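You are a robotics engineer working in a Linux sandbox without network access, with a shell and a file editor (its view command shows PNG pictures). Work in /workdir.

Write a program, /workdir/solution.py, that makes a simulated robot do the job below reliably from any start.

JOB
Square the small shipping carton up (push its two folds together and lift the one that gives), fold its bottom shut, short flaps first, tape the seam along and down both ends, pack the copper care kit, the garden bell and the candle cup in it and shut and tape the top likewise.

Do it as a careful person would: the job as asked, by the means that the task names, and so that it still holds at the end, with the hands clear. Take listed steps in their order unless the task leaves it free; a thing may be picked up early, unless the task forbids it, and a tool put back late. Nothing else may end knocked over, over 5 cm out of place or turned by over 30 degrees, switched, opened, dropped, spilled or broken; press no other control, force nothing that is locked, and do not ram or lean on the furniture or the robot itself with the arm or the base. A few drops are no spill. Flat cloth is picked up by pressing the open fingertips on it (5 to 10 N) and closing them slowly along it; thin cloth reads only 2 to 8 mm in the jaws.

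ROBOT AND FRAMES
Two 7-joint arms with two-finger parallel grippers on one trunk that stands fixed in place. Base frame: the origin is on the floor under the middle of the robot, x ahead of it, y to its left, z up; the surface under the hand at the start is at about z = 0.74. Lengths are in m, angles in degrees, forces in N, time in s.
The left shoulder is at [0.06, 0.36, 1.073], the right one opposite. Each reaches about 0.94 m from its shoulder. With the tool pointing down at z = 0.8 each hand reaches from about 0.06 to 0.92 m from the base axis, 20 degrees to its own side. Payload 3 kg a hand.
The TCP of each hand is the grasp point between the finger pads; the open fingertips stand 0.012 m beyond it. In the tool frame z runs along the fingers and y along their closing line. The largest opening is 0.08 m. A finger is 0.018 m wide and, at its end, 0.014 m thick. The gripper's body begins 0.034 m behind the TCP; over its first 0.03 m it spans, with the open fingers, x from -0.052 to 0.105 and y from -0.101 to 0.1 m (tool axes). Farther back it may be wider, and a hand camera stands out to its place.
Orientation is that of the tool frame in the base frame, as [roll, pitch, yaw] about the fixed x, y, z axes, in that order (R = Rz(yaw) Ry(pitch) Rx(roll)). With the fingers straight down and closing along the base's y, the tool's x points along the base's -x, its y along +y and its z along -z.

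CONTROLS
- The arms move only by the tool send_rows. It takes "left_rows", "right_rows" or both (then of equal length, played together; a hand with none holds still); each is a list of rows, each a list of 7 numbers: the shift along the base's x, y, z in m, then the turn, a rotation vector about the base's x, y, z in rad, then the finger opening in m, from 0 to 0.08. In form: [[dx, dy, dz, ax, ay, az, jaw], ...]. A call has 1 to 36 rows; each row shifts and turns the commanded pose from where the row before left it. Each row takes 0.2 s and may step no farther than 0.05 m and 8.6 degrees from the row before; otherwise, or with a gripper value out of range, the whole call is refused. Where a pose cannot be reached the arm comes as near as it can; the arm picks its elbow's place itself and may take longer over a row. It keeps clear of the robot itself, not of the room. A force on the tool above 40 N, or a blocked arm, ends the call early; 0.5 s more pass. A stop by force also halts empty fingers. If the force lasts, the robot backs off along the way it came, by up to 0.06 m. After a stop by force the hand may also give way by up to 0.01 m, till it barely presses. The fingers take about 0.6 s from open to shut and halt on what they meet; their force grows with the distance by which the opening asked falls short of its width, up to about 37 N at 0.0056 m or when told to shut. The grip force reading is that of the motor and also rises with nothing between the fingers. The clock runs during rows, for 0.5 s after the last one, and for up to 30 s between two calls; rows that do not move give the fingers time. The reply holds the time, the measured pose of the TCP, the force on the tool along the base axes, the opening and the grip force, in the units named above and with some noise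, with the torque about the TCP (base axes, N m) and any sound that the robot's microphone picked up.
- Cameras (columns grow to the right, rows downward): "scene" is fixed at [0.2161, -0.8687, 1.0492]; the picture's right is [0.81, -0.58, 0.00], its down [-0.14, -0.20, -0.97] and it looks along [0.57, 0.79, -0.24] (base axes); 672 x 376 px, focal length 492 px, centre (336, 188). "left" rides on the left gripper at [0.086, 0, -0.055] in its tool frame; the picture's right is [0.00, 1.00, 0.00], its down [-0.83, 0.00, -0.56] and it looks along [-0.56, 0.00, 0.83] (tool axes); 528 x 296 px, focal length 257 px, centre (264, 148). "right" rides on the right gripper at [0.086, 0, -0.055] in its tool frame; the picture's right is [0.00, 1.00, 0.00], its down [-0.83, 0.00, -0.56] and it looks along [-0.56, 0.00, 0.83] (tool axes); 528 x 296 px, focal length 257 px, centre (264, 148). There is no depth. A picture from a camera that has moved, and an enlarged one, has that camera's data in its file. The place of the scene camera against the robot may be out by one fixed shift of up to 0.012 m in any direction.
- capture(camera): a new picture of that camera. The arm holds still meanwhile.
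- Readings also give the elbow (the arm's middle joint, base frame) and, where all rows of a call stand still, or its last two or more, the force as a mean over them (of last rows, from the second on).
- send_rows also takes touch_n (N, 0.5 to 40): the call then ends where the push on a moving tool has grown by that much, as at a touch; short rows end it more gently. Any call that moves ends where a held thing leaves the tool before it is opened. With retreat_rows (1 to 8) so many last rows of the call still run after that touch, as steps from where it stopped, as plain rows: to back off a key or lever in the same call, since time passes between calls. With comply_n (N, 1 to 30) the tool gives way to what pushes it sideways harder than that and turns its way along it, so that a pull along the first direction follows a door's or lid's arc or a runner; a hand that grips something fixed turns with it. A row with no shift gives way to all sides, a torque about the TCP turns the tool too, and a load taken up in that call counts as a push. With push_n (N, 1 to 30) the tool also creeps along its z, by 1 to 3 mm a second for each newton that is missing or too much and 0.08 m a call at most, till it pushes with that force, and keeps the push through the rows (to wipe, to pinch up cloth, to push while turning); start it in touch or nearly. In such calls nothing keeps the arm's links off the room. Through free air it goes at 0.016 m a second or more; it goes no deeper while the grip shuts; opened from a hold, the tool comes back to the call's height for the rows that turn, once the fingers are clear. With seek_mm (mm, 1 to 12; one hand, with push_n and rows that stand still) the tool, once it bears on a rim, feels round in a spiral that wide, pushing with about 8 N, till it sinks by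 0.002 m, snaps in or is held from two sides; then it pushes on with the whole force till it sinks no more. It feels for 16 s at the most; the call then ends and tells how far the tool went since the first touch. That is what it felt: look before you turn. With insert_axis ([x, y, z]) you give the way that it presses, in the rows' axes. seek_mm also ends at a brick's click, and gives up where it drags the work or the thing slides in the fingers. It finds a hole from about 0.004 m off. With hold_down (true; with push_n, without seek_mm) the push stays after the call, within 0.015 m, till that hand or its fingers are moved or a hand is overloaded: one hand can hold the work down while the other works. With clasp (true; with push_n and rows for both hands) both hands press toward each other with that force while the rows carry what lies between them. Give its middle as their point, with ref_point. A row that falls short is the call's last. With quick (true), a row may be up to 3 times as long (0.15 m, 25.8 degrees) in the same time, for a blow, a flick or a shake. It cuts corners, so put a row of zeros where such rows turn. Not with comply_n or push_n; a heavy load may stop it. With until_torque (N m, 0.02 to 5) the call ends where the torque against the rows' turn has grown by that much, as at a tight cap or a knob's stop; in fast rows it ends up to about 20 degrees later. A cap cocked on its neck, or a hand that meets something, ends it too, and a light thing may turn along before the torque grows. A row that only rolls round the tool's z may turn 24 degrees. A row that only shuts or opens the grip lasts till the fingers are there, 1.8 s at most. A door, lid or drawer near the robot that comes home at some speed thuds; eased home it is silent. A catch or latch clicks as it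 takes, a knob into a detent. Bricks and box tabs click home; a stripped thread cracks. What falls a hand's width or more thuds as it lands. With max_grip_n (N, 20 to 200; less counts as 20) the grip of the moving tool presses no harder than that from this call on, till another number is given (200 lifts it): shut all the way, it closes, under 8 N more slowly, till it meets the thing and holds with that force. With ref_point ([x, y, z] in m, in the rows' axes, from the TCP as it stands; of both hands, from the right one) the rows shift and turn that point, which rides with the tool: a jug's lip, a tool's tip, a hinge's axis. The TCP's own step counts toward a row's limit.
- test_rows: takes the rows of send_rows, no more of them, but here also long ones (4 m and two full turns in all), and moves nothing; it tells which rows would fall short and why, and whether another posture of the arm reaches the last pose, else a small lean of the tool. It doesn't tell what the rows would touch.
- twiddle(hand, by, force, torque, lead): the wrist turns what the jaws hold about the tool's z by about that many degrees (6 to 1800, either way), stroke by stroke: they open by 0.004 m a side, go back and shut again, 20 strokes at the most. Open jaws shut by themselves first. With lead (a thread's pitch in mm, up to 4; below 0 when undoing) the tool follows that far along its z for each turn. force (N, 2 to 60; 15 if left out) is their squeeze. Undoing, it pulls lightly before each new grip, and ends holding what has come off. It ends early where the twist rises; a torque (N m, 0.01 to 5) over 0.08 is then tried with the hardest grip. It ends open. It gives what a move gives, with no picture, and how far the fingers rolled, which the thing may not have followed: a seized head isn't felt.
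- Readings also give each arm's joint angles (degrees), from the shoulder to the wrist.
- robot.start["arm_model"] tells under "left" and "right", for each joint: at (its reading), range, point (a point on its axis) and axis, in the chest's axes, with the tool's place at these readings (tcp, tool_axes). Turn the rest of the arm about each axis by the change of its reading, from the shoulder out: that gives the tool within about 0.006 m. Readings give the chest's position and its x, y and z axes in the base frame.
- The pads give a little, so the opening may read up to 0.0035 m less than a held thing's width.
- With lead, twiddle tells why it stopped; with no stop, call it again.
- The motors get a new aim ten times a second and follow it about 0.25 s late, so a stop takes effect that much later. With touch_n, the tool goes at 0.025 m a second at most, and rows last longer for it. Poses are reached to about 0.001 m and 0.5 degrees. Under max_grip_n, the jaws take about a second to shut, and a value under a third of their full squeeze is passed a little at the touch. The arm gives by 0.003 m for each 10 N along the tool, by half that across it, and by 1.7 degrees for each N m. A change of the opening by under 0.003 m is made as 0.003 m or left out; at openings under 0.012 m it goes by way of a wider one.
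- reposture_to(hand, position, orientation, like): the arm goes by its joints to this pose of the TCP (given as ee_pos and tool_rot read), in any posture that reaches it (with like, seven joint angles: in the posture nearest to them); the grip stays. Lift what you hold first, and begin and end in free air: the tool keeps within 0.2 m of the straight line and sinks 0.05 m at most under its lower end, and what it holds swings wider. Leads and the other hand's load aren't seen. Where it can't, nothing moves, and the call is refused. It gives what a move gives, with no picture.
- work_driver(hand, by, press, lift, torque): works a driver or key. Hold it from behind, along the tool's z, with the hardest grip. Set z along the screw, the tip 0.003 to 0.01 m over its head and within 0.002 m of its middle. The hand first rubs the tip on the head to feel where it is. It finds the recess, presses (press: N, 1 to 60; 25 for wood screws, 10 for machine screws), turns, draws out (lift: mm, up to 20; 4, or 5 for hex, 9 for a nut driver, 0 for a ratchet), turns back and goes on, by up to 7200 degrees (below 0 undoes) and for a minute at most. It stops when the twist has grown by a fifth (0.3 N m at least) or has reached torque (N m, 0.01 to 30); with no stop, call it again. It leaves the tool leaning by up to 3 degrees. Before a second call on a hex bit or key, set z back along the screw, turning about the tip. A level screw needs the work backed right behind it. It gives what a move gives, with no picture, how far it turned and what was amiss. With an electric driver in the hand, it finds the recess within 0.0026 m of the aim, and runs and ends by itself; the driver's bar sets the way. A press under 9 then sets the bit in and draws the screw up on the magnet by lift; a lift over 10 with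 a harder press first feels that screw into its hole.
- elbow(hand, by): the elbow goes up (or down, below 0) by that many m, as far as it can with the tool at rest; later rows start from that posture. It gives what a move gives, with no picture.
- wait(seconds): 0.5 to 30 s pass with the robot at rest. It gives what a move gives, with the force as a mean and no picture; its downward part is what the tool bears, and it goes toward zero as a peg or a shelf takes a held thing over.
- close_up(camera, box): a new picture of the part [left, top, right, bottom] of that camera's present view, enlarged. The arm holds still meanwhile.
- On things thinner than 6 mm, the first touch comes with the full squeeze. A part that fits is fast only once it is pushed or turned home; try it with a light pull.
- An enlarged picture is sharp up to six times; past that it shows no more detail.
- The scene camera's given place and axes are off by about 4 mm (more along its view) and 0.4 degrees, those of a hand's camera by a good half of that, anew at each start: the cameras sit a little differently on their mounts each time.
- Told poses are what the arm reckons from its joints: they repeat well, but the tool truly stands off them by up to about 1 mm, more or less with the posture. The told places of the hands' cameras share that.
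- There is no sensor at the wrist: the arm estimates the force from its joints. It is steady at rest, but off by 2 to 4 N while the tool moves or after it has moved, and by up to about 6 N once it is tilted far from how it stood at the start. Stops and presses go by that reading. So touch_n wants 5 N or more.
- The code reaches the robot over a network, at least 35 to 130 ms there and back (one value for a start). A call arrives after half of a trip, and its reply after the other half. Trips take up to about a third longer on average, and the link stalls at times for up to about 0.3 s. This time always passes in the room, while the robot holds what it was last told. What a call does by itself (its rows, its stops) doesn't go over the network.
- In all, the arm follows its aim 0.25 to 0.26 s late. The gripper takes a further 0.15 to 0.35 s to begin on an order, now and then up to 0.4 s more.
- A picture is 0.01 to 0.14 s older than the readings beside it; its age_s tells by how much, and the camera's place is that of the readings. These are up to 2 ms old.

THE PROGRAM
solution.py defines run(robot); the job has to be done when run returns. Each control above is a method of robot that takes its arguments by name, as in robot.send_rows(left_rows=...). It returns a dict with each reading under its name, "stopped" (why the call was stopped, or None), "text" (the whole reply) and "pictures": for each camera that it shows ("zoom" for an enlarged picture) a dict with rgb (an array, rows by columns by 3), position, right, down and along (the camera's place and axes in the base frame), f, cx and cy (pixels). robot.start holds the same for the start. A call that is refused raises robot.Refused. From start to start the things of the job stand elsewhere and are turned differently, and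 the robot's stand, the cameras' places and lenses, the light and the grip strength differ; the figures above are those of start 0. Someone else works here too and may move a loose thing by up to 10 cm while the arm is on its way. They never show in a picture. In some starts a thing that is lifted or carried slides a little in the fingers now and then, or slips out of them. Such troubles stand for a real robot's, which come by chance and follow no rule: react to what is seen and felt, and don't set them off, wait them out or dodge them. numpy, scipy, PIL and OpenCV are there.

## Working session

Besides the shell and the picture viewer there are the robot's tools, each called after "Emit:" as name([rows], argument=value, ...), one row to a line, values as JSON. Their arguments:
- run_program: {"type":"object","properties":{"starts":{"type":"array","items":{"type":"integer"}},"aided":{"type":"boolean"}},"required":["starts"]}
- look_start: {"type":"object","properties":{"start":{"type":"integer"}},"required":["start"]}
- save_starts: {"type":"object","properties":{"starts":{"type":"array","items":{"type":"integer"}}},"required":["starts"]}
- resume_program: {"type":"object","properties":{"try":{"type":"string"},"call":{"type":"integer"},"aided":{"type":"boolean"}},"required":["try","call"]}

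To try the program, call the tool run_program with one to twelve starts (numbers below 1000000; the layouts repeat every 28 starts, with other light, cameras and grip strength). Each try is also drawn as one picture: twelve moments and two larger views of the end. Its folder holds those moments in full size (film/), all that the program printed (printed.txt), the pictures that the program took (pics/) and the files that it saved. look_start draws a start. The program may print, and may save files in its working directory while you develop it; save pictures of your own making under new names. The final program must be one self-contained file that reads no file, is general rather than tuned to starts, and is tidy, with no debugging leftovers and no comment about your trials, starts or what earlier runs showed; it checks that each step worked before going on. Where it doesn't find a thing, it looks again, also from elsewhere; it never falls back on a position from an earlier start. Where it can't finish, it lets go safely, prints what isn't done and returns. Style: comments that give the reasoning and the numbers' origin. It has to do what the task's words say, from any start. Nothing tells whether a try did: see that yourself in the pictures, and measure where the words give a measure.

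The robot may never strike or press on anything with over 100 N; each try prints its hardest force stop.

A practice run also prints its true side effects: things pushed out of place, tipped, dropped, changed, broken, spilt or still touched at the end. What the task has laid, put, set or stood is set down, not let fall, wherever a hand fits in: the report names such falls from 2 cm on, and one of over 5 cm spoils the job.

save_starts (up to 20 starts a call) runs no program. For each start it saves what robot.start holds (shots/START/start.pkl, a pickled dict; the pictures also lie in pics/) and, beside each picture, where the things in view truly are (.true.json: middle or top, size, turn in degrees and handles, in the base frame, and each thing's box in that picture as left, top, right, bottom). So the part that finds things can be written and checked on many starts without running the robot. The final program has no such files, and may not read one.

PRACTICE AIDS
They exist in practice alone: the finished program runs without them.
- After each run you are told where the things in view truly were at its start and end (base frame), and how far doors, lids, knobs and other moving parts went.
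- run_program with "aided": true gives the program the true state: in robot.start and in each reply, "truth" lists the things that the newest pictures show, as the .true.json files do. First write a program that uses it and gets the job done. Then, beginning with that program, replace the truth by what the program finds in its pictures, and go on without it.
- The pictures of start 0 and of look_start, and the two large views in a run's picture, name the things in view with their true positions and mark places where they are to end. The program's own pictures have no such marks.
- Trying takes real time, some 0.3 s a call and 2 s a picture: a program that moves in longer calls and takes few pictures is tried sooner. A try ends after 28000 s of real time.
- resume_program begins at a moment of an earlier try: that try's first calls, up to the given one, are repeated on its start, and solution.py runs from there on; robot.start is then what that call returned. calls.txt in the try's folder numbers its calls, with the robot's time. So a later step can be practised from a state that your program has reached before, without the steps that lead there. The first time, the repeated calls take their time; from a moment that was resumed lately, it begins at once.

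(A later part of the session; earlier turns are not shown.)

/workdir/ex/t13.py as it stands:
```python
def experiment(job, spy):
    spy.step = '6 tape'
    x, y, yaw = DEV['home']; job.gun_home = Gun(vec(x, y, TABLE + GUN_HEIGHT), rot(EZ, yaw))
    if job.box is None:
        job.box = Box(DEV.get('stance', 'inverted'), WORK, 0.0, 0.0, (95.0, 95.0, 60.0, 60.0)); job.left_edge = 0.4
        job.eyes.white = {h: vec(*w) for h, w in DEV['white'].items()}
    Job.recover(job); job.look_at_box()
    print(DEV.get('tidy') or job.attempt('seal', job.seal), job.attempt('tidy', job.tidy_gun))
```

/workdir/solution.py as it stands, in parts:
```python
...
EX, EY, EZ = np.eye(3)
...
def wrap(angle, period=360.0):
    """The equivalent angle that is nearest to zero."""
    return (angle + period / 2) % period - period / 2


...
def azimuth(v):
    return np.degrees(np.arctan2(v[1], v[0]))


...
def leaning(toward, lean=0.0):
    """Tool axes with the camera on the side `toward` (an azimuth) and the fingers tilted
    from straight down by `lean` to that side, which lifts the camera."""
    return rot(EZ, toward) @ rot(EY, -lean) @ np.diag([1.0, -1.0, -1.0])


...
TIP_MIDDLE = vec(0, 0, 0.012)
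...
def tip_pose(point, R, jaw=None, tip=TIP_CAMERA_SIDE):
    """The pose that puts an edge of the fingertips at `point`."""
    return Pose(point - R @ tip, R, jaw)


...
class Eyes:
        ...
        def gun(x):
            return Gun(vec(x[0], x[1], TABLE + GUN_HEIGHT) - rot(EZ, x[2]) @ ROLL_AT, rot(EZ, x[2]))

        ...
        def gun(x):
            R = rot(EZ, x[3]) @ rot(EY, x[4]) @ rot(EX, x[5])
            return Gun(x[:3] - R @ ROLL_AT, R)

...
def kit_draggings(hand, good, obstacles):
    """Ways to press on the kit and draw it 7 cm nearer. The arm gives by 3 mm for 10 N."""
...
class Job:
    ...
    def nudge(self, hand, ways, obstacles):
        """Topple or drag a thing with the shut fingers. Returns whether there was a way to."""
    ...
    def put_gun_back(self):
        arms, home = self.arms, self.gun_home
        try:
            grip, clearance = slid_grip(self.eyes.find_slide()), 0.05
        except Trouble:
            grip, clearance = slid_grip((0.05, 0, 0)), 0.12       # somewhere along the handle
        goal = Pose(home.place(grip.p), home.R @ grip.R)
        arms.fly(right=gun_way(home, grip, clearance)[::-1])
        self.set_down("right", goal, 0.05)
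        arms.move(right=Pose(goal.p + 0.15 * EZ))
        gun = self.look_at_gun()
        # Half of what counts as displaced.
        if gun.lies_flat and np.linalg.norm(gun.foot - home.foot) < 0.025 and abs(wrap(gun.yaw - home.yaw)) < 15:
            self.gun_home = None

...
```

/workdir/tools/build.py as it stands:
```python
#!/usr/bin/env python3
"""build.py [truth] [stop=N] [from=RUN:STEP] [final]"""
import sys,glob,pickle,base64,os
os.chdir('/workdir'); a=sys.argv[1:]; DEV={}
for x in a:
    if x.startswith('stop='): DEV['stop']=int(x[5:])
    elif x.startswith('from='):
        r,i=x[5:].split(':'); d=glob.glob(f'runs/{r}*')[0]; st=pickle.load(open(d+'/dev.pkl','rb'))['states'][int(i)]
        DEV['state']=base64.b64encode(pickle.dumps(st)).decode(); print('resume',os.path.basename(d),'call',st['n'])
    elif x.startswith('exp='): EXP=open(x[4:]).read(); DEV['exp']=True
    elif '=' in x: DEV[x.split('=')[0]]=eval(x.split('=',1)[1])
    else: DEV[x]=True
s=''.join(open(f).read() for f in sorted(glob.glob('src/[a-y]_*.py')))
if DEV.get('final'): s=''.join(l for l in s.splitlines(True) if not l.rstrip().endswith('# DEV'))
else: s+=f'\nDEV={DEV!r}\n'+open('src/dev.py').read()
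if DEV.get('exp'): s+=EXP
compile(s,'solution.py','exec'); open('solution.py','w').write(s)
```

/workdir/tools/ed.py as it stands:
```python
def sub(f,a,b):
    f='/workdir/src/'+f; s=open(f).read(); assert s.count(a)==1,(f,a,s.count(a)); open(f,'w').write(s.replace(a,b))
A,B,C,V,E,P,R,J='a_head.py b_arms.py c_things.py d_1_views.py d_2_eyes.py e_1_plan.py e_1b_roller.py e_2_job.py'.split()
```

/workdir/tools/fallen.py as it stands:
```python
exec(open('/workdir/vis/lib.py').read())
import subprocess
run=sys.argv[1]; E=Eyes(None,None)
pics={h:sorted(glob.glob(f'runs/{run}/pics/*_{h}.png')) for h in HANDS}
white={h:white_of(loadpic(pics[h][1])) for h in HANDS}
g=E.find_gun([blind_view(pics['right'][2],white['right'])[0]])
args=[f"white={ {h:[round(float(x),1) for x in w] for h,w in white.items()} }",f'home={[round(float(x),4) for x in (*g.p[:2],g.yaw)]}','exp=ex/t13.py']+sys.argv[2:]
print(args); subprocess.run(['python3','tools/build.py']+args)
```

Emit:
resume_program(try="120_start191", call=232, aided=true)

```text
start 191: the program ran to its end; ended at 505 s after 59 calls; force stops 0; side effects: none; picture: runs/132_start191/film.png
truly, at the start (base frame, m): small shipping carton middle [0.695, -0.109, 0.742], turned -94.0 degrees; copper care kit middle [0.817, 0.084, 0.756], turned 144.0 degrees; small shipping carton inside top [0.645, -0.105, 0.818], turned -94.0 degrees; garden bell middle [0.761, 0.328, 0.765], turned 106.0 degrees; candle cup middle [0.709, 0.126, 0.759], turned -168.0 degrees; small shipping carton back wall middle [0.683, -0.258, 0.751], turned to 178.0 degrees (shut 90.0, open 0.0); small shipping carton back bottom flap middle [0.59, -0.251, 0.751], turned to 0.0 degrees (shut 90.0, open 0.0); small shipping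 carton right wall middle [0.681, -0.293, 0.744], turned to 2.0 degrees (shut 90.0, open 0.0); small shipping carton right bottom flap middle [0.591, -0.286, 0.744], turned to -0.0 degrees (shut 90.0, open 0.0); small shipping carton back top flap middle [0.777, -0.265, 0.751], turned to 0.0 degrees (shut 90.0, open 0.0); small shipping carton left wall middle [0.698, -0.074, 0.748], turned to 2.0 degrees (shut 90.0, open 0.0); small shipping carton front bottom flap middle [0.601, -0.101, 0.742], turned to 0.0 degrees (shut 90.0, open 0.0); small shipping carton left bottom flap middle [0.608, -0.067, 0.748], turned to 0.0 degrees (shut 90.0, open 0.0); small shipping carton right top flap middle [0.77, -0.3, 0.744], turned to -0.0 degrees (shut 90.0, open 0.0); small shipping carton front top flap middle [0.788, -0.116, 0.742], turned to 0.0 degrees (shut 90.0, open 0.0); small shipping carton left top flap middle [0.787, -0.081, 0.748], turned to 0.0 degrees (shut 90.0, open 0.0)
truly, at the end (base frame, m): small shipping carton middle [0.678, -0.021, 0.797], turned 0.0 degrees; copper care kit middle [0.68, -0.114, 0.76], turned 90.0 degrees; small shipping carton inside top [0.678, -0.098, 0.748], turned 0.0 degrees; garden bell middle [0.761, 0.328, 0.765], turned 106.0 degrees; candle cup middle [0.598, 0.273, 0.759], turned -167.0 degrees; small shipping carton back top flap middle [0.684, -0.206, 0.875], turned to -55.3 degrees (shut 90.0, open 0.0); small shipping carton left top flap middle [0.569, -0.098, 0.887], turned to -0.1 degrees (shut 90.0, open 0.0); small shipping carton right top flap middle [0.793, -0.098, 0.887], turned to 0.1 degrees (shut 90.0, open 0.0); small shipping carton front top flap middle [0.678, 0.012, 0.872], turned to -59.7 degrees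 (shut 90.0, open 0.0); small shipping carton back wall middle [0.684, -0.175, 0.797], turned to 92.6 degrees (shut 90.0, open 0.0); small shipping carton left wall middle [0.57, -0.098, 0.797], turned to 87.4 degrees (shut 90.0, open 0.0); small shipping carton right wall middle [0.793, -0.098, 0.797], turned to 87.4 degrees (shut 90.0, open 0.0); small shipping carton back bottom flap middle [0.684, -0.137, 0.742], turned to 90.0 degrees (shut 90.0, open 0.0); small shipping carton right bottom flap middle [0.755, -0.1, 0.748], turned to 92.9 degrees (shut 90.0, open 0.0); small shipping carton left bottom flap middle [0.608, -0.096, 0.746], turned to 90.0 degrees (shut 90.0, open 0.0); small shipping carton front bottom flap middle [0.678, -0.059, 0.742], turned to 90.3 degrees (shut 90.0, open 0.0)
truly, parts that move: small shipping carton back wall turns from 90 (shut) to 0 (open) degrees: 178 at the start, 49.5 to 178 on the way, 92.6 at the end; small shipping carton back bottom flap turns from 90 (shut) to 0 (open) degrees: 0 at the start, -4.1 to 90.5 on the way, 90 at the end; small shipping carton right wall turns from 90 (shut) to 0 (open) degrees: 2 at the start, 2 to 130.5 on the way, 87.4 at the end; small shipping carton right bottom flap turns from 90 (shut) to 0 (open) degrees: -0 at the start, -0 to 162.6 on the way, 92.9 at the end; small shipping carton back top flap turns from 90 (shut) to 0 (open) degrees: 0 at the start, -118.9 to 8.4 on the way, -55.3 at the end; small shipping carton left wall turns from 90 (shut) to 0 (open) degrees: 2 at the start, 2 to 130.5 on the way, 87.4 at the end; small shipping carton front bottom flap turns from 90 (shut) to 0 (open) degrees: 0 at the start, 0 to 90.4 on the way, 90.3 at the end; small shipping carton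 left bottom flap turns from 90 (shut) to 0 (open) degrees: 0 at the start, 0 to 156 on the way, 90 at the end
{'kit': Good(name='kit', centre=array([0.6296, 0.3931, 0.74  ]), yaw=np.float64(100.73099019459619), tipped='end'), 'bell': Good(name='bell', centre=array([0.7643, 0.3231, 0.74  ]), yaw=np.float64(-5.889997620380338e-11), tipped=None), 'cup': Good(name='cup', centre=array([0.6004, 0.2695, 0.74  ]), yaw=np.float64(4.3043470609694115e-09), tipped=None)}
True
ok 16 calls 291
```

```bash
cd /workdir && python3 tools/fallen.py 118_start179 n=253 once
```

```text
["white={'left': [154.9, 158.0, 130.9], 'right': [137.8, 136.0, 108.8]}", 'home=[0.6185, -0.5743, 17.7298]', 'exp=ex/t13.py', 'n=253', 'once']
```

Emit:
resume_program(try="130_start179", call=253, aided=true)

```text
start 179: the program ran to its end; ended at 738 s after 151 calls; force stops 0; side effects: none; picture: runs/133_start179/film.png
truly, at the start (base frame, m): small shipping carton middle [0.733, -0.1, 0.742], turned -97.0 degrees; copper care kit middle [0.812, 0.115, 0.756], turned 89.0 degrees; small shipping carton inside top [0.684, -0.094, 0.818], turned -97.0 degrees; garden bell middle [0.703, 0.185, 0.765], turned 130.0 degrees; candle cup middle [0.595, 0.115, 0.759], turned 153.0 degrees; small shipping carton back bottom flap middle [0.621, -0.237, 0.751], turned to 0.0 degrees (shut 90.0, open 0.0); small shipping carton right bottom flap middle [0.62, -0.272, 0.744], turned to -0.0 degrees (shut 90.0, open 0.0); small shipping carton back wall middle [0.714, -0.249, 0.751], turned to 178.0 degrees (shut 90.0, open 0.0); small shipping carton front bottom flap middle [0.64, -0.088, 0.742], turned to 0.0 degrees (shut 90.0, open 0.0); small shipping carton back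 top flap middle [0.807, -0.261, 0.751], turned to 0.0 degrees (shut 90.0, open 0.0); small shipping carton left bottom flap middle [0.649, -0.054, 0.748], turned to 0.0 degrees (shut 90.0, open 0.0); red tape gun middle [0.7, -0.527, 0.769], turned 17.0 degrees; small shipping carton left wall middle [0.738, -0.066, 0.748], turned to 2.0 degrees (shut 90.0, open 0.0); small shipping carton front top flap middle [0.826, -0.112, 0.742], turned to 0.0 degrees (shut 90.0, open 0.0); small shipping carton left top flap middle [0.827, -0.077, 0.748], turned to 0.0 degrees (shut 90.0, open 0.0)
truly, at the end (base frame, m): small shipping carton middle [0.685, -0.025, 0.871], turned -179.0 degrees; copper care kit middle [0.6, 0.274, 0.756], turned 90.0 degrees; small shipping carton inside top [0.686, -0.101, 0.921], turned -179.0 degrees; garden bell middle [0.78, 0.237, 0.765], turned 133.0 degrees; candle cup middle [0.688, 0.298, 0.759], turned 92.0 degrees; small shipping carton right bottom flap middle [0.609, -0.105, 0.918], turned to 97.2 degrees (shut 90.0, open 0.0); small shipping carton back bottom flap middle [0.681, -0.14, 0.927], turned to 89.9 degrees (shut 90.0, open 0.0); small shipping carton front bottom flap middle [0.685, -0.063, 0.927], turned to 90.1 degrees (shut 90.0, open 0.0); small shipping carton right wall middle [0.571, -0.104, 0.871], turned to 87.4 degrees (shut 90.0, open 0.0); small shipping carton back wall middle [0.682, -0.178, 0.871], turned to 92.6 degrees (shut 90.0, open 0.0)
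truly, parts that move: small shipping carton back bottom flap turns from 90 (shut) to 0 (open) degrees: 0 at the start, 0 to 90.5 on the way, 89.9 at the end; small shipping carton right bottom flap turns from 90 (shut) to 0 (open) degrees: -0 at the start, -0 to 97.5 on the way, 97.2 at the end; small shipping carton back wall turns from 90 (shut) to 0 (open) degrees: 178 at the start, 92.5 to 178 on the way, 92.6 at the end; small shipping carton front bottom flap turns from 90 (shut) to 0 (open) degrees: 0 at the start, 0 to 90.4 on the way, 90.1 at the end; small shipping carton back top flap turns from 90 (shut) to 0 (open) degrees: 0 at the start, 0 to 2.3 on the way, 0.9 at the end; small shipping carton left bottom flap turns from 90 (shut) to 0 (open) degrees: 0 at the start, 0 to 92.1 on the way, 91.9 at the end; small shipping carton left wall turns from 90 (shut) to 0 (open) degrees: 2 at the start, 2 to 87.5 on the way, 87.4 at the end; small shipping carton front top flap turns from 90 (shut) to 0 (open) degrees: 0 at the start, -0.5 to 1.7 on the way, 0.6 at the end
True True
ok 16 calls 404
```

```bash
cd /workdir && awk 'length>110 && !/# DEV$/ {print FILENAME": "FNR": "$0}' src/[a-y]_*.py; grep -n "# DEV" src/[a-y]_*.py; sed -n '/^    def park(self/,/^    def park_goods/p' src/e_2_job.py
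```

```text
src/e_1b_roller.py: 39:     return [[tip_pose(foot + out * hub + up * EZ, leaning(azimuth(-side * hub), lean * side), 0.02, TIP_MIDDLE)
src/e_2_job.py: 324:             if any(self.nudge(hand, kit_draggings(hand, good, others), []) for good in far if good.name == "kit"):
src/e_2_job.py: 786:         if gun.lies_flat and np.linalg.norm(gun.foot - home.foot) < 0.025 and abs(wrap(gun.yaw - home.yaw)) < 15:
src/d_2_eyes.py:99:            self.met = met; self.more = x[3], max(view.share(scaled(flat, x), "brown") for view in views)  # DEV
src/d_2_eyes.py:136:        self.met = top  # DEV
src/d_2_eyes.py:251:        self.met = top  # DEV
src/d_2_eyes.py:287:            self.met = met  # DEV
src/d_2_eyes.py:328:        Eyes.more = sorted([(round(score(x)), fm(x, 2)) for x in fits])[::-1][:2], fits and pixels(best)  # DEV
src/d_2_eyes.py:358:        self.met = met  # DEV
    def park(self, waiting):
        """Make one move toward parking these goods, by the first means that works."""
        far = [good for good in waiting if np.linalg.norm(outward("left", good.centre)) > NEAR]
        between_slots = [good for good in self.goods.values()
                         if min(abs(good.centre[0] - x) for x in SLOTS.values()) > 0.012]
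        others = self.obstacles("kit")
        if any(self.nudge("left", kit_topplings(good, others), others)
               for good in waiting if good.tipped == "end"):
            return
        if any(self.transfer("left", good, self.parking_places(good)) for good in waiting):
            return
        for utmost in (False, True) if far else ():
            if any(self.transfer("left", good, self.nearer_places(good), utmost) for good in far):
                return
            self.rise_and_fly(left=LEFT_ASIDE)
            if any(self.transfer("right", good, self.nearer_places(good), utmost) for good in far):
                return self.rest("right")
        # Only the kit is flat enough to be dragged without tipping.
        for hand in HANDS:
            if any(self.nudge(hand, kit_draggings(hand, good, others), []) for good in far if good.name == "kit"):
                return self.rest(hand)
        if not any(self.transfer("left", good, self.parking_places(good)) for good in between_slots):
            raise Trouble("there is no way to move the goods aside")

    def park_goods(self):
```

```bash
cd /workdir && python3 - <<'EOF'
exec(open('tools/ed.py').read())
sub(R,'''    return [[tip_pose(foot + out * hub + up * EZ, leaning(azimuth(-side * hub), lean * side), 0.02, TIP_MIDDLE)
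             for out, up in stations] for lean in (35, 15, -5) for side in (1, -1)]
''','''    tools = [leaning(azimuth(-side * hub), lean * side) for lean in (35, 15, -5) for side in (1, -1)]
    return [[tip_pose(foot + out * hub + up * EZ, R, 0.02, TIP_MIDDLE) for out, up in stations]
            for R in tools]
''')
sub(J,'''            if any(self.nudge(hand, kit_draggings(hand, good, others), []) for good in far if good.name == "kit"):
''','''            if any(self.nudge(hand, kit_draggings(hand, good, others), [])
                   for good in far if good.name == "kit"):
''')
sub(J,'''        # Half of what counts as displaced.
        if gun.lies_flat and np.linalg.norm(gun.foot - home.foot) < 0.025 and abs(wrap(gun.yaw - home.yaw)) < 15:
''','''        off, turned = np.linalg.norm(gun.foot - home.foot), abs(wrap(gun.yaw - home.yaw))
        if gun.lies_flat and off < 0.025 and turned < 15:      # half of what counts as displaced
''')
EOF
python3 tools/build.py final && python3 -m pyflakes solution.py 2>/dev/null; wc -l solution.py; grep -c DEV solution.py; cp -r src src_133; cp solution.py sol_133.py
```

```text
2147 solution.py
0
```

Emit:
run_program(starts=[195,196,197,198,199,200,201,202,203,204,205,206])

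```text
start 195: the program ran to its end; ended at 846 s after 453 calls; force stops 0; side effects: none; picture: runs/134_start195/film.png
truly, at the start (base frame, m): small shipping carton middle [0.667, -0.135, 0.742], turned -74.0 degrees; copper care kit middle [0.673, 0.143, 0.756], turned -35.0 degrees; small shipping carton inside top [0.619, -0.149, 0.818], turned -74.0 degrees; garden bell middle [0.818, 0.067, 0.765], turned 56.0 degrees; candle cup middle [0.895, 0.205, 0.759], turned -89.0 degrees; small shipping carton back bottom flap middle [0.617, -0.305, 0.751], turned to 0.0 degrees (shut 90.0, open 0.0); small shipping carton right bottom flap middle [0.631, -0.338, 0.744], turned to -0.0 degrees (shut 90.0, open 0.0); small shipping carton back wall middle [0.708, -0.28, 0.751], turned to 178.0 degrees (shut 90.0, open 0.0); small shipping carton front bottom flap middle [0.577, -0.161, 0.742], turned to 0.0 degrees (shut 90.0, open 0.0); small shipping carton left bottom flap middle [0.571, -0.126, 0.748], turned to 0.0 degrees (shut 90.0, open 0.0); small shipping carton back top flap middle [0.798, -0.254, 0.751], turned to 0.0 degrees (shut 90.0, open 0.0); small shipping carton left wall middle [0.657, -0.101, 0.748], turned to 2.0 degrees (shut 90.0, open 0.0); red tape gun middle [0.782, -0.502, 0.769], turned 10.0 degrees; small shipping carton front top flap middle [0.757, -0.11, 0.742], turned to 0.0 degrees (shut 90.0, open 0.0); small shipping carton left top flap middle [0.744, -0.077, 0.748], turned to 0.0 degrees (shut 90.0, open 0.0)
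truly, at the end (base frame, m): small shipping carton middle [0.675, -0.023, 0.797], turned 1.0 degrees; small shipping carton front top flap middle [0.676, -0.061, 0.853], turned to 90.4 degrees (shut 90.0, open 0.0); small shipping carton left top flap middle [0.606, -0.099, 0.847], turned to 93.7 degrees (shut 90.0, open 0.0); small shipping carton back top flap middle [0.683, -0.138, 0.853], turned to 90.2 degrees (shut 90.0, open 0.0); small shipping carton left wall middle [0.568, -0.101, 0.797], turned to 87.4 degrees (shut 90.0, open 0.0); small shipping carton back wall middle [0.684, -0.176, 0.797], turned to 92.6 degrees (shut 90.0, open 0.0)
truly, parts that move: small shipping carton back bottom flap turns from 90 (shut) to 0 (open) degrees: 0 at the start, -4.5 to 90.5 on the way, 90 at the end; small shipping carton right bottom flap turns from 90 (shut) to 0 (open) degrees: -0 at the start, -0 to 163 on the way, 93.1 at the end; small shipping carton back wall turns from 90 (shut) to 0 (open) degrees: 178 at the start, 49.9 to 178 on the way, 92.6 at the end; small shipping carton front bottom flap turns from 90 (shut) to 0 (open) degrees: 0 at the start, 0 to 90.4 on the way, 90 at the end; small shipping carton left bottom flap turns from 90 (shut) to 0 (open) degrees: 0 at the start, 0 to 154.1 on the way, 89.7 at the end; small shipping carton back top flap turns from 90 (shut) to 0 (open) degrees: 0 at the start, -121 to 90.4 on the way, 90.2 at the end; small shipping carton left wall turns from 90 (shut) to 0 (open) degrees: 2 at the start, 2 to 130.1 on the way, 87.4 at the end; small shipping carton front top flap turns from 90 (shut) to 0 (open) degrees: 0 at the start, -117 to 90.4 on the way, 90.4 at the end
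Trying to pack the cup: stopped in row 7 (left hand): the held thing left the tool; the commanded pose is now the measured one
Trying to tape the top: stopped in row 33 (right hand): the held thing left the tool; the commanded pose is now the measured one
The goods are packed and the carton is taped at both ends.

start 196: the program ran to its end; ended at 799 s after 450 calls; force stops 0; side effects: none; picture: runs/134_start196/film.png
truly, at the start (base frame, m): small shipping carton middle [0.715, -0.266, 0.742], turned -80.0 degrees; copper care kit middle [0.596, -0.058, 0.756], turned -92.0 degrees; small shipping carton inside top [0.667, -0.275, 0.818], turned -80.0 degrees; garden bell middle [0.69, 0.044, 0.765], turned 49.0 degrees; candle cup middle [0.774, -0.06, 0.759], turned 167.0 degrees; small shipping carton back bottom flap middle [0.65, -0.431, 0.751], turned to 0.0 degrees (shut 90.0, open 0.0); small shipping carton front bottom flap middle [0.623, -0.283, 0.742], turned to 0.0 degrees (shut 90.0, open 0.0); small shipping carton left bottom flap middle [0.621, -0.248, 0.748], turned to 0.0 degrees (shut 90.0, open 0.0); small shipping carton right bottom flap middle [0.66, -0.464, 0.744], turned to -0.0 degrees (shut 90.0, open 0.0); small shipping carton back wall middle [0.742, -0.414, 0.751], turned to 178.0 degrees (shut 90.0, open 0.0); small shipping carton left wall middle [0.709, -0.232, 0.748], turned to 2.0 degrees (shut 90.0, open 0.0); small shipping carton right wall middle [0.748, -0.449, 0.744], turned to 2.0 degrees (shut 90.0, open 0.0); small shipping carton back top flap middle [0.834, -0.397, 0.751], turned to 0.0 degrees (shut 90.0, open 0.0); small shipping carton left top flap middle [0.798, -0.216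, 0.748], turned to 0.0 degrees (shut 90.0, open 0.0); small shipping carton front top flap middle [0.808, -0.25, 0.742], turned to 0.0 degrees (shut 90.0, open 0.0); small shipping carton right top flap middle [0.837, -0.432, 0.744], turned to -0.0 degrees (shut 90.0, open 0.0)
truly, at the end (base frame, m): small shipping carton middle [0.677, -0.023, 0.797], turned 0.0 degrees; small shipping carton front top flap middle [0.677, -0.061, 0.853], turned to 90.4 degrees (shut 90.0, open 0.0); small shipping carton left top flap middle [0.607, -0.098, 0.847], turned to 93.7 degrees (shut 90.0, open 0.0); small shipping carton back top flap middle [0.684, -0.138, 0.853], turned to 90.2 degrees (shut 90.0, open 0.0); small shipping carton left wall middle [0.569, -0.1, 0.797], turned to 87.4 degrees (shut 90.0, open 0.0); small shipping carton back wall middle [0.683, -0.177, 0.797], turned to 92.6 degrees (shut 90.0, open 0.0)
truly, parts that move: small shipping carton back bottom flap turns from 90 (shut) to 0 (open) degrees: 0 at the start, -5.1 to 90.4 on the way, 90 at the end; small shipping carton front bottom flap turns from 90 (shut) to 0 (open) degrees: 0 at the start, 0 to 90.5 on the way, 90 at the end; small shipping carton left bottom flap turns from 90 (shut) to 0 (open) degrees: 0 at the start, 0 to 162.9 on the way, 93.3 at the end; small shipping carton right bottom flap turns from 90 (shut) to 0 (open) degrees: -0 at the start, -0 to 154.9 on the way, 89.7 at the end; small shipping carton back wall turns from 90 (shut) to 0 (open) degrees: 178 at the start, 49.6 to 178 on the way, 92.6 at the end; small shipping carton left wall turns from 90 (shut) to 0 (open) degrees: 2 at the start, 2 to 130.4 on the way, 87.4 at the end; small shipping carton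 right wall turns from 90 (shut) to 0 (open) degrees: 2 at the start, 2 to 130.4 on the way, 87.4 at the end; small shipping carton back top flap turns from 90 (shut) to 0 (open) degrees: 0 at the start, -117.7 to 90.4 on the way, 90.2 at the end
Trying to move the goods aside: the bell is not between the fingers
The goods are packed and the carton is taped at both ends.

start 197: the program ran to its end; ended at 827 s after 484 calls; force stops 0; side effects: none; picture: runs/134_start197/film.png
truly, at the start (base frame, m): small shipping carton middle [0.722, -0.187, 0.742], turned -94.0 degrees; copper care kit middle [0.641, 0.145, 0.756], turned -134.0 degrees; small shipping carton inside top [0.673, -0.184, 0.818], turned -94.0 degrees; garden bell middle [0.636, 0.006, 0.765], turned -126.0 degrees; candle cup middle [0.807, 0.145, 0.759], turned -129.0 degrees; small shipping carton back bottom flap middle [0.618, -0.33, 0.751], turned to 0.0 degrees (shut 90.0, open 0.0); small shipping carton right bottom flap middle [0.62, -0.365, 0.744], turned to -0.0 degrees (shut 90.0, open 0.0); small shipping carton front bottom flap middle [0.628, -0.181, 0.742], turned to 0.0 degrees (shut 90.0, open 0.0); small shipping carton left bottom flap middle [0.635, -0.146, 0.748], turned to 0.0 degrees (shut 90.0, open 0.0); small shipping carton back wall middle [0.712, -0.336, 0.751], turned to 178.0 degrees (shut 90.0, open 0.0); small shipping carton left wall middle [0.724, -0.152, 0.748], turned to 2.0 degrees (shut 90.0, open 0.0); small shipping carton back top flap middle [0.805, -0.343, 0.751], turned to 0.0 degrees (shut 90.0, open 0.0); small shipping carton front top flap middle [0.816, -0.193, 0.742], turned to 0.0 degrees (shut 90.0, open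 0.0); red tape gun middle [0.729, -0.538, 0.769], turned -13.0 degrees; small shipping carton left top flap middle [0.814, -0.158, 0.748], turned to 0.0 degrees (shut 90.0, open 0.0)
truly, at the end (base frame, m): small shipping carton middle [0.678, -0.023, 0.797], turned 0.0 degrees; small shipping carton front top flap middle [0.678, -0.061, 0.853], turned to 90.4 degrees (shut 90.0, open 0.0); small shipping carton left top flap middle [0.608, -0.098, 0.847], turned to 93.4 degrees (shut 90.0, open 0.0); small shipping carton back top flap middle [0.685, -0.138, 0.853], turned to 90.2 degrees (shut 90.0, open 0.0); small shipping carton left wall middle [0.57, -0.1, 0.797], turned to 87.4 degrees (shut 90.0, open 0.0); small shipping carton back wall middle [0.685, -0.177, 0.797], turned to 92.6 degrees (shut 90.0, open 0.0)
truly, parts that move: small shipping carton back bottom flap turns from 90 (shut) to 0 (open) degrees: 0 at the start, -4.3 to 90.4 on the way, 90 at the end; small shipping carton right bottom flap turns from 90 (shut) to 0 (open) degrees: -0 at the start, -0 to 158.5 on the way, 90.6 at the end; small shipping carton front bottom flap turns from 90 (shut) to 0 (open) degrees: 0 at the start, 0 to 90.5 on the way, 90 at the end; small shipping carton left bottom flap turns from 90 (shut) to 0 (open) degrees: 0 at the start, 0 to 160.6 on the way, 91.9 at the end; small shipping carton back wall turns from 90 (shut) to 0 (open) degrees: 178 at the start, 49.8 to 178 on the way, 92.6 at the end; small shipping carton left wall turns from 90 (shut) to 0 (open) degrees: 2 at the start, 2 to 130.2 on the way, 87.4 at the end; small shipping carton back top flap turns from 90 (shut) to 0 (open) degrees: 0 at the start, -118.5 to 90.5 on the way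, 90.2 at the end; small shipping carton front top flap turns from 90 (shut) to 0 (open) degrees: 0 at the start, -120.6 to 90.4 on the way, 90.4 at the end
Trying to move the goods aside: the bell is not between the fingers
Trying to move the goods aside: stopped in row 5 (left hand): the held thing left the tool; the commanded pose is now the measured one
Trying to tape the bottom: the gun does not sit in the fingers as it should
The goods are packed and the carton is taped at both ends.

start 198: the program ran to its end; ended at 782 s after 427 calls; force stops 0; side effects: none; picture: runs/134_start198/film.png
truly, at the start (base frame, m): small shipping carton middle [0.74, -0.175, 0.742], turned -90.0 degrees; copper care kit middle [0.685, 0.122, 0.756], turned 26.0 degrees; small shipping carton inside top [0.69, -0.175, 0.818], turned -90.0 degrees; garden bell middle [0.784, 0.125, 0.765], turned -76.0 degrees; candle cup middle [0.805, 0.207, 0.759], turned 146.0 degrees; small shipping carton back bottom flap middle [0.646, -0.325, 0.751], turned to 0.0 degrees (shut 90.0, open 0.0); small shipping carton right bottom flap middle [0.65, -0.36, 0.744], turned to -0.0 degrees (shut 90.0, open 0.0); small shipping carton back wall middle [0.74, -0.325, 0.751], turned to 178.0 degrees (shut 90.0, open 0.0); small shipping carton right wall middle [0.74, -0.36, 0.744], turned to 2.0 degrees (shut 90.0, open 0.0); small shipping carton front bottom flap middle [0.646, -0.175, 0.742], turned to 0.0 degrees (shut 90.0, open 0.0); small shipping carton left bottom flap middle [0.65, -0.14, 0.748], turned to 0.0 degrees (shut 90.0, open 0.0); small shipping carton left wall middle [0.74, -0.14, 0.748], turned to 2.0 degrees (shut 90.0, open 0.0);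 small shipping carton back top flap middle [0.834, -0.325, 0.751], turned to 0.0 degrees (shut 90.0, open 0.0); small shipping carton right top flap middle [0.83, -0.36, 0.744], turned to -0.0 degrees (shut 90.0, open 0.0); small shipping carton front top flap middle [0.834, -0.175, 0.742], turned to 0.0 degrees (shut 90.0, open 0.0); small shipping carton left top flap middle [0.83, -0.14, 0.748], turned to 0.0 degrees (shut 90.0, open 0.0)
truly, at the end (base frame, m): small shipping carton middle [0.677, -0.024, 0.797], turned 1.0 degrees; small shipping carton front top flap middle [0.678, -0.062, 0.853], turned to 90.4 degrees (shut 90.0, open 0.0); small shipping carton left top flap middle [0.608, -0.1, 0.847], turned to 93.4 degrees (shut 90.0, open 0.0); small shipping carton back top flap middle [0.685, -0.139, 0.853], turned to 90.2 degrees (shut 90.0, open 0.0); small shipping carton left wall middle [0.57, -0.102, 0.797], turned to 87.4 degrees (shut 90.0, open 0.0); small shipping carton back wall middle [0.686, -0.177, 0.797], turned to 92.6 degrees (shut 90.0, open 0.0)
truly, parts that move: small shipping carton back bottom flap turns from 90 (shut) to 0 (open) degrees: 0 at the start, -5.4 to 90.5 on the way, 90 at the end; small shipping carton right bottom flap turns from 90 (shut) to 0 (open) degrees: -0 at the start, -0 to 162.6 on the way, 92.6 at the end; small shipping carton back wall turns from 90 (shut) to 0 (open) degrees: 178 at the start, 49.9 to 178 on the way, 92.6 at the end; small shipping carton right wall turns from 90 (shut) to 0 (open) degrees: 2 at the start, 2 to 130.1 on the way, 87.4 at the end; small shipping carton front bottom flap turns from 90 (shut) to 0 (open) degrees: 0 at the start, 0 to 90.4 on the way, 90 at the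 end; small shipping carton left bottom flap turns from 90 (shut) to 0 (open) degrees: 0 at the start, 0 to 157.4 on the way, 90.3 at the end; small shipping carton left wall turns from 90 (shut) to 0 (open) degrees: 2 at the start, 2 to 130.1 on the way, 87.4 at the end; small shipping carton back top flap turns from 90 (shut) to 0 (open) degrees: 0 at the start, -118.8 to 90.4 on the way, 90.2 at the end
Trying to pack the bell: the bell does not lie as it was seen
The goods are packed and the carton is taped at both ends.

start 199: the program ran to its end; ended at 737 s after 404 calls; force stops 0; side effects: none; picture: runs/134_start199/film.png
truly, at the start (base frame, m): small shipping carton middle [0.716, -0.219, 0.742], turned -64.0 degrees; copper care kit middle [0.749, 0.054, 0.756], turned -32.0 degrees; small shipping carton inside top [0.671, -0.24, 0.818], turned -64.0 degrees; garden bell middle [0.868, 0.016, 0.765], turned -12.0 degrees; candle cup middle [0.707, 0.174, 0.759], turned -45.0 degrees; small shipping carton left bottom flap middle [0.619, -0.226, 0.748], turned to 0.0 degrees (shut 90.0, open 0.0); small shipping carton front bottom flap middle [0.631, -0.26, 0.742], turned to 0.0 degrees (shut 90.0, open 0.0); small shipping carton back bottom flap middle [0.696, -0.394, 0.751], turned to 0.0 degrees (shut 90.0, open 0.0); small shipping carton left wall middle [0.7, -0.187, 0.748], turned to 2.0 degrees (shut 90.0, open 0.0); small shipping carton right bottom flap middle [0.715, -0.424, 0.744], turned to -0.0 degrees (shut 90.0, open 0.0); small shipping carton back wall middle [0.781, -0.354, 0.751], turned to 178.0 degrees (shut 90.0, open 0.0); small shipping carton left top flap middle [0.781, -0.148, 0.748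], turned to 0.0 degrees (shut 90.0, open 0.0)
truly, at the end (base frame, m): small shipping carton middle [0.677, -0.023, 0.797], turned 0.0 degrees; small shipping carton front top flap middle [0.677, -0.061, 0.853], turned to 90.4 degrees (shut 90.0, open 0.0); small shipping carton left top flap middle [0.606, -0.098, 0.847], turned to 93.8 degrees (shut 90.0, open 0.0); small shipping carton back top flap middle [0.684, -0.138, 0.853], turned to 90.2 degrees (shut 90.0, open 0.0); small shipping carton left wall middle [0.568, -0.1, 0.797], turned to 87.4 degrees (shut 90.0, open 0.0); small shipping carton back wall middle [0.684, -0.176, 0.797], turned to 92.6 degrees (shut 90.0, open 0.0)
truly, parts that move: small shipping carton left bottom flap turns from 90 (shut) to 0 (open) degrees: 0 at the start, 0 to 161.1 on the way, 92.3 at the end; small shipping carton front bottom flap turns from 90 (shut) to 0 (open) degrees: 0 at the start, 0 to 90.5 on the way, 90 at the end; small shipping carton back bottom flap turns from 90 (shut) to 0 (open) degrees: 0 at the start, -4.2 to 90.4 on the way, 90 at the end; small shipping carton left wall turns from 90 (shut) to 0 (open) degrees: 2 at the start, 2 to 129.9 on the way, 87.4 at the end; small shipping carton right bottom flap turns from 90 (shut) to 0 (open) degrees: -0 at the start, -0 to 159.2 on the way, 91.1 at the end; small shipping carton back wall turns from 90 (shut) to 0 (open) degrees: 178 at the start, 50.1 to 178 on the way, 92.6 at the end; small shipping carton left top flap turns from 90 (shut) to 0 (open) degrees: 0 at the start, -0.1 to 157.9 on the way, 93.8 at the end; small shipping carton front top flap turns from 90 (shut) to 0 (open) degrees: 0 at the start, -119.9 to 90.4 on the way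, 90.4 at the end
The goods are packed and the carton is taped at both ends.

start 200: the program ran to its end; ended at 774 s after 428 calls; force stops 0; side effects: none; picture: runs/134_start200/film.png
truly, at the start (base frame, m): small shipping carton middle [0.74, -0.125, 0.742], turned -90.0 degrees; copper care kit middle [0.681, 0.082, 0.756], turned -103.0 degrees; small shipping carton inside top [0.69, -0.125, 0.818], turned -90.0 degrees; garden bell middle [0.877, 0.151, 0.765], turned -125.0 degrees; candle cup middle [0.784, 0.282, 0.759], turned -101.0 degrees; small shipping carton back bottom flap middle [0.646, -0.275, 0.751], turned to 0.0 degrees (shut 90.0, open 0.0); small shipping carton right bottom flap middle [0.65, -0.31, 0.744], turned to -0.0 degrees (shut 90.0, open 0.0); small shipping carton front bottom flap middle [0.646, -0.125, 0.742], turned to 0.0 degrees (shut 90.0, open 0.0); small shipping carton back wall middle [0.74, -0.275, 0.751], turned to 178.0 degrees (shut 90.0, open 0.0); small shipping carton left bottom flap middle [0.65, -0.09, 0.748], turned to 0.0 degrees (shut 90.0, open 0.0); small shipping carton right wall middle [0.74, -0.31, 0.744], turned to 2.0 degrees (shut 90.0, open 0.0); small shipping carton left wall middle [0.74, -0.09, 0.748], turned to 2.0 degrees (shut 90.0, open 0.0); small shipping carton back top flap middle [0.834, -0.275, 0.751], turned to 0.0 degrees (shut 90.0, open 0.0); small shipping carton right top flap middle [0.83, -0.31, 0.744], turned to -0.0 degrees (shut 90.0, open 0.0); small shipping carton front top flap middle [0.834, -0.125, 0.742], turned to 0.0 degrees (shut 90.0, open 0.0); small shipping carton left top flap middle [0.83, -0.09, 0.748], turned to 0.0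 degrees (shut 90.0, open 0.0)
truly, at the end (base frame, m): small shipping carton middle [0.676, -0.023, 0.797], turned 1.0 degrees; small shipping carton front top flap middle [0.676, -0.061, 0.853], turned to 90.4 degrees (shut 90.0, open 0.0); small shipping carton left top flap middle [0.607, -0.1, 0.847], turned to 93.6 degrees (shut 90.0, open 0.0); small shipping carton back top flap middle [0.684, -0.138, 0.853], turned to 90.2 degrees (shut 90.0, open 0.0); small shipping carton left wall middle [0.569, -0.102, 0.797], turned to 87.4 degrees (shut 90.0, open 0.0); small shipping carton back wall middle [0.685, -0.177, 0.797], turned to 92.6 degrees (shut 90.0, open 0.0); small shipping carton right top flap middle [0.754, -0.1, 0.846], turned to 94.4 degrees (shut 90.0, open 0.0)
truly, parts that move: small shipping carton back bottom flap turns from 90 (shut) to 0 (open) degrees: 0 at the start, -3.5 to 90.4 on the way, 90 at the end; small shipping carton right bottom flap turns from 90 (shut) to 0 (open) degrees: -0 at the start, -0 to 160 on the way, 91.2 at the end; small shipping carton front bottom flap turns from 90 (shut) to 0 (open) degrees: 0 at the start, 0 to 90.4 on the way, 90 at the end; small shipping carton back wall turns from 90 (shut) to 0 (open) degrees: 178 at the start, 49.8 to 178 on the way, 92.6 at the end; small shipping carton left bottom flap turns from 90 (shut) to 0 (open) degrees: 0 at the start, 0 to 158.5 on the way, 90.8 at the end; small shipping carton right wall turns from 90 (shut) to 0 (open) degrees: 2 at the start, 2 to 130.2 on the way, 87.4 at the end; small shipping carton left wall turns from 90 (shut) to 0 (open) degrees: 2 at the start, 2 to 130.2 on the way, 87.4 at the end; small shipping carton back top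 flap turns from 90 (shut) to 0 (open) degrees: 0 at the start, -120.5 to 90.4 on the way, 90.2 at the end
Trying to move the goods aside: the kit does not lie as it was seen
Trying to pack the cup: the cup is not between the fingers
The goods are packed and the carton is taped at both ends.

start 201: the program ran to its end; ended at 796 s after 436 calls; force stops 0; side effects: none; picture: runs/134_start201/film.png
truly, at the start (base frame, m): small shipping carton middle [0.702, -0.107, 0.742], turned -67.0 degrees; copper care kit middle [0.73, 0.305, 0.756], turned -64.0 degrees; small shipping carton inside top [0.657, -0.126, 0.818], turned -67.0 degrees; garden bell middle [0.745, 0.08, 0.765], turned 8.0 degrees; candle cup middle [0.614, 0.137, 0.759], turned 120.0 degrees; small shipping carton front bottom flap middle [0.616, -0.143, 0.742], turned to 0.0 degrees (shut 90.0, open 0.0); small shipping carton left bottom flap middle [0.606, -0.109, 0.748], turned to 0.0 degrees (shut 90.0, open 0.0); small shipping carton back bottom flap middle [0.674, -0.281, 0.751], turned to 0.0 degrees (shut 90.0, open 0.0); small shipping carton right bottom flap middle [0.691, -0.312, 0.744], turned to -0.0 degrees (shut 90.0, open 0.0); small shipping carton left wall middle [0.689, -0.074, 0.748], turned to 2.0 degrees (shut 90.0, open 0.0); small shipping carton back wall middle [0.761, -0.245, 0.751], turned to 178.0 degrees (shut 90.0, open 0.0); small shipping carton right wall middle [0.774, -0.277, 0.744], turned to 2.0 degrees (shut 90.0, open 0.0)
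truly, at the end (base frame, m): small shipping carton middle [0.667, -0.023, 0.797], turned 1.0 degrees; small shipping carton front top flap middle [0.668, -0.061, 0.853], turned to 90.4 degrees (shut 90.0, open 0.0); small shipping carton back top flap middle [0.676, -0.138, 0.853], turned to 90.2 degrees (shut 90.0, open 0.0); small shipping carton left top flap middle [0.598, -0.1, 0.847], turned to 93.6 degrees (shut 90.0, open 0.0); small shipping carton back wall middle [0.677, -0.176, 0.797], turned to 92.5 degrees (shut 90.0, open 0.0); small shipping carton left wall middle [0.56, -0.103, 0.797], turned to 87.5 degrees (shut 90.0, open 0.0)
truly, parts that move: small shipping carton front bottom flap turns from 90 (shut) to 0 (open) degrees: 0 at the start, 0 to 90.4 on the way, 90 at the end; small shipping carton left bottom flap turns from 90 (shut) to 0 (open) degrees: 0 at the start, 0 to 157.9 on the way, 90.5 at the end; small shipping carton back bottom flap turns from 90 (shut) to 0 (open) degrees: 0 at the start, -4.3 to 90.5 on the way, 90 at the end; small shipping carton right bottom flap turns from 90 (shut) to 0 (open) degrees: -0 at the start, -0 to 161.1 on the way, 92.1 at the end; small shipping carton left wall turns from 90 (shut) to 0 (open) degrees: 2 at the start, 2 to 130.6 on the way, 87.5 at the end; small shipping carton back wall turns from 90 (shut) to 0 (open) degrees: 178 at the start, 49.4 to 178 on the way, 92.5 at the end; small shipping carton right wall turns from 90 (shut) to 0 (open) degrees: 2 at the start, 2 to 130.6 on the way, 87.5 at the end; small shipping carton left top flap turns from 90 (shut) to 0 (open) degrees: 0 at the start, 0 to 157.7 on the way, 93.6 at the end
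Trying to tape the top: stopped in row 17 (right hand): the held thing left the tool; the commanded pose is now the measured one
The goods are packed and the carton is taped at both ends.

start 202: the program ran to its end; ended at 752 s after 420 calls; force stops 0; side effects: none; picture: runs/134_start202/film.png
truly, at the start (base frame, m): small shipping carton middle [0.748, -0.161, 0.742], turned -90.0 degrees; copper care kit middle [0.725, 0.039, 0.756], turned 18.0 degrees; small shipping carton inside top [0.698, -0.161, 0.818], turned -90.0 degrees; garden bell middle [0.837, 0.063, 0.765], turned -103.0 degrees; candle cup middle [0.73, 0.147, 0.759], turned -70.0 degrees; small shipping carton back bottom flap middle [0.654, -0.311, 0.751], turned to 0.0 degrees (shut 90.0, open 0.0); small shipping carton right bottom flap middle [0.658, -0.347, 0.744], turned to -0.0 degrees (shut 90.0, open 0.0); small shipping carton back wall middle [0.748, -0.311, 0.751], turned to 178.0 degrees (shut 90.0, open 0.0); small shipping carton right wall middle [0.748, -0.347, 0.744], turned to 2.0 degrees (shut 90.0, open 0.0); small shipping carton front bottom flap middle [0.654, -0.162, 0.742], turned to 0.0 degrees (shut 90.0, open 0.0); small shipping carton left bottom flap middle [0.658, -0.126, 0.748], turned to 0.0 degrees (shut 90.0, open 0.0); small shipping carton back top flap middle [0.842, -0.311, 0.751], turned to 0.0 degrees (shut 90.0, open 0.0); small shipping carton right top flap middle [0.838, -0.346, 0.744], turned to -0.0 degrees (shut 90.0, open 0.0); small shipping carton left wall middle [0.748, -0.126, 0.748], turned to 2.0 degrees (shut 90.0, open 0.0); red tape gun middle [0.788, -0.556, 0.769], turned 11.0 degrees; small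 shipping carton front top flap middle [0.842, -0.161, 0.742], turned to 0.0 degrees (shut 90.0, open 0.0)
truly, at the end (base frame, m): small shipping carton middle [0.675, -0.023, 0.797], turned 1.0 degrees; small shipping carton front top flap middle [0.676, -0.061, 0.853], turned to 90.4 degrees (shut 90.0, open 0.0); small shipping carton left top flap middle [0.606, -0.1, 0.846], turned to 94.7 degrees (shut 90.0, open 0.0); small shipping carton back top flap middle [0.684, -0.138, 0.853], turned to 90.2 degrees (shut 90.0, open 0.0); small shipping carton left wall middle [0.568, -0.103, 0.797], turned to 87.4 degrees (shut 90.0, open 0.0); small shipping carton back wall middle [0.685, -0.176, 0.797], turned to 92.6 degrees (shut 90.0, open 0.0)
truly, parts that move: small shipping carton back bottom flap turns from 90 (shut) to 0 (open) degrees: 0 at the start, -4.4 to 90.5 on the way, 90 at the end; small shipping carton right bottom flap turns from 90 (shut) to 0 (open) degrees: -0 at the start, -0 to 162.7 on the way, 93 at the end; small shipping carton back wall turns from 90 (shut) to 0 (open) degrees: 178 at the start, 49.1 to 178 on the way, 92.6 at the end; small shipping carton right wall turns from 90 (shut) to 0 (open) degrees: 2 at the start, 2 to 130.9 on the way, 87.4 at the end; small shipping carton front bottom flap turns from 90 (shut) to 0 (open) degrees: 0 at the start, 0 to 90.4 on the way, 90 at the end; small shipping carton left bottom flap turns from 90 (shut) to 0 (open) degrees: 0 at the start, 0 to 156.7 on the way, 89.9 at the end; small shipping carton back top flap turns from 90 (shut) to 0 (open) degrees: 0 at the start, -119.6 to 90.4 on the way, 90.2 at the end; small shipping carton right top flap turns from 90 (shut)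 to 0 (open) degrees: -0 at the start, -0 to 160.2 on the way, 95 at the end
The goods are packed and the carton is taped at both ends.

start 203: the program ran to its end; ended at 708 s after 390 calls; force stops 0; side effects: none; picture: runs/134_start203/film.png
truly, at the start (base frame, m): small shipping carton middle [0.76, -0.193, 0.742], turned -91.0 degrees; copper care kit middle [0.8, 0.232, 0.756], turned 109.0 degrees; small shipping carton inside top [0.711, -0.192, 0.818], turned -91.0 degrees; garden bell middle [0.777, 0.04, 0.765], turned -12.0 degrees; candle cup middle [0.704, 0.251, 0.759], turned 57.0 degrees; small shipping carton back bottom flap middle [0.664, -0.341, 0.751], turned to 0.0 degrees (shut 90.0, open 0.0); small shipping carton right bottom flap middle [0.667, -0.376, 0.744], turned to -0.0 degrees (shut 90.0, open 0.0); small shipping carton front bottom flap middle [0.666, -0.191, 0.742], turned to 0.0 degrees (shut 90.0, open 0.0); small shipping carton left bottom flap middle [0.671, -0.156, 0.748], turned to 0.0 degrees (shut 90.0, open 0.0); small shipping carton back wall middle [0.758, -0.343, 0.751], turned to 178.0 degrees (shut 90.0, open 0.0); small shipping carton right wall middle [0.757, -0.378, 0.744], turned to 2.0 degrees (shut 90.0, open 0.0); small shipping carton left wall middle [0.761, -0.158, 0.748], turned to 2.0 degrees (shut 90.0, open 0.0); small shipping carton back top flap middle [0.852, -0.344, 0.751], turned to 0.0 degrees (shut 90.0, open 0.0); small shipping carton right top flap middle [0.847, -0.379, 0.744], turned to -0.0 degrees (shut 90.0, open 0.0); red tape gun middle [0.774, -0.556, 0.769], turned 10.0 degrees; small shipping carton front top flap middle [0.854, -0.194,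 0.742], turned to 0.0 degrees (shut 90.0, open 0.0)
truly, at the end (base frame, m): small shipping carton middle [0.677, -0.022, 0.797], turned 1.0 degrees; small shipping carton front top flap middle [0.678, -0.06, 0.853], turned to 90.4 degrees (shut 90.0, open 0.0); small shipping carton back top flap middle [0.685, -0.138, 0.853], turned to 90.1 degrees (shut 90.0, open 0.0); small shipping carton left top flap middle [0.607, -0.098, 0.846], turned to 94.7 degrees (shut 90.0, open 0.0); small shipping carton left wall middle [0.569, -0.1, 0.797], turned to 87.4 degrees (shut 90.0, open 0.0); small shipping carton back wall middle [0.685, -0.176, 0.797], turned to 92.6 degrees (shut 90.0, open 0.0)
truly, parts that move: small shipping carton back bottom flap turns from 90 (shut) to 0 (open) degrees: 0 at the start, -4.9 to 90.5 on the way, 90 at the end; small shipping carton right bottom flap turns from 90 (shut) to 0 (open) degrees: -0 at the start, -0 to 160.8 on the way, 91.7 at the end; small shipping carton front bottom flap turns from 90 (shut) to 0 (open) degrees: 0 at the start, 0 to 90.4 on the way, 90 at the end; small shipping carton left bottom flap turns from 90 (shut) to 0 (open) degrees: 0 at the start, 0 to 158 on the way, 90.7 at the end; small shipping carton back wall turns from 90 (shut) to 0 (open) degrees: 178 at the start, 49.8 to 178 on the way, 92.6 at the end; small shipping carton right wall turns from 90 (shut) to 0 (open) degrees: 2 at the start, 2 to 130.2 on the way, 87.4 at the end; small shipping carton left wall turns from 90 (shut) to 0 (open) degrees: 2 at the start, 2 to 130.2 on the way, 87.4 at the end; small shipping carton back top flap turns from 90 (shut) to 0 (open) degrees: 0 at the start, -122 to 90.4 on the way, 90.1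 at the end
The goods are packed and the carton is taped at both ends.

start 204: the program ran to its end; ended at 703 s after 394 calls; force stops 0; side effects: none; picture: runs/134_start204/film.png
truly, at the start (base frame, m): small shipping carton middle [0.691, -0.146, 0.742], turned -74.0 degrees; copper care kit middle [0.8, 0.209, 0.756], turned -37.0 degrees; small shipping carton inside top [0.644, -0.16, 0.818], turned -74.0 degrees; garden bell middle [0.849, 0.036, 0.765], turned -115.0 degrees; candle cup middle [0.674, 0.238, 0.759], turned 140.0 degrees; small shipping carton left bottom flap middle [0.595, -0.137, 0.748], turned to 0.0 degrees (shut 90.0, open 0.0); small shipping carton front bottom flap middle [0.601, -0.172, 0.742], turned to 0.0 degrees (shut 90.0, open 0.0); small shipping carton back bottom flap middle [0.643, -0.316, 0.751], turned to 0.0 degrees (shut 90.0, open 0.0); small shipping carton left wall middle [0.681, -0.112, 0.748], turned to 2.0 degrees (shut 90.0, open 0.0); small shipping carton right bottom flap middle [0.656, -0.349, 0.744], turned to -0.0 degrees (shut 90.0, open 0.0); small shipping carton back wall middle [0.733, -0.29, 0.751], turned to 178.0 degrees (shut 90.0, open 0.0); small shipping carton left top flap middle [0.768, -0.087, 0.748], turned to 0.0 degrees (shut 90.0, open 0.0); small shipping carton front top flap middle [0.781, -0.12, 0.742], turned to 0.0 degrees (shut 90.0, open 0.0); small shipping carton back top flap middle [0.823, -0.264, 0.751], turned to 0.0 degrees (shut 90.0, open 0.0)
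truly, at the end (base frame, m): small shipping carton middle [0.676, -0.023, 0.797], turned 1.0 degrees; small shipping carton front top flap middle [0.677, -0.061, 0.853], turned to 90.4 degrees (shut 90.0, open 0.0); small shipping carton left top flap middle [0.607, -0.1, 0.847], turned to 93.1 degrees (shut 90.0, open 0.0); small shipping carton back top flap middle [0.685, -0.138, 0.853], turned to 90.2 degrees (shut 90.0, open 0.0); small shipping carton left wall middle [0.569, -0.103, 0.797], turned to 87.4 degrees (shut 90.0, open 0.0); small shipping carton back wall middle [0.686, -0.176, 0.797], turned to 92.6 degrees (shut 90.0, open 0.0)
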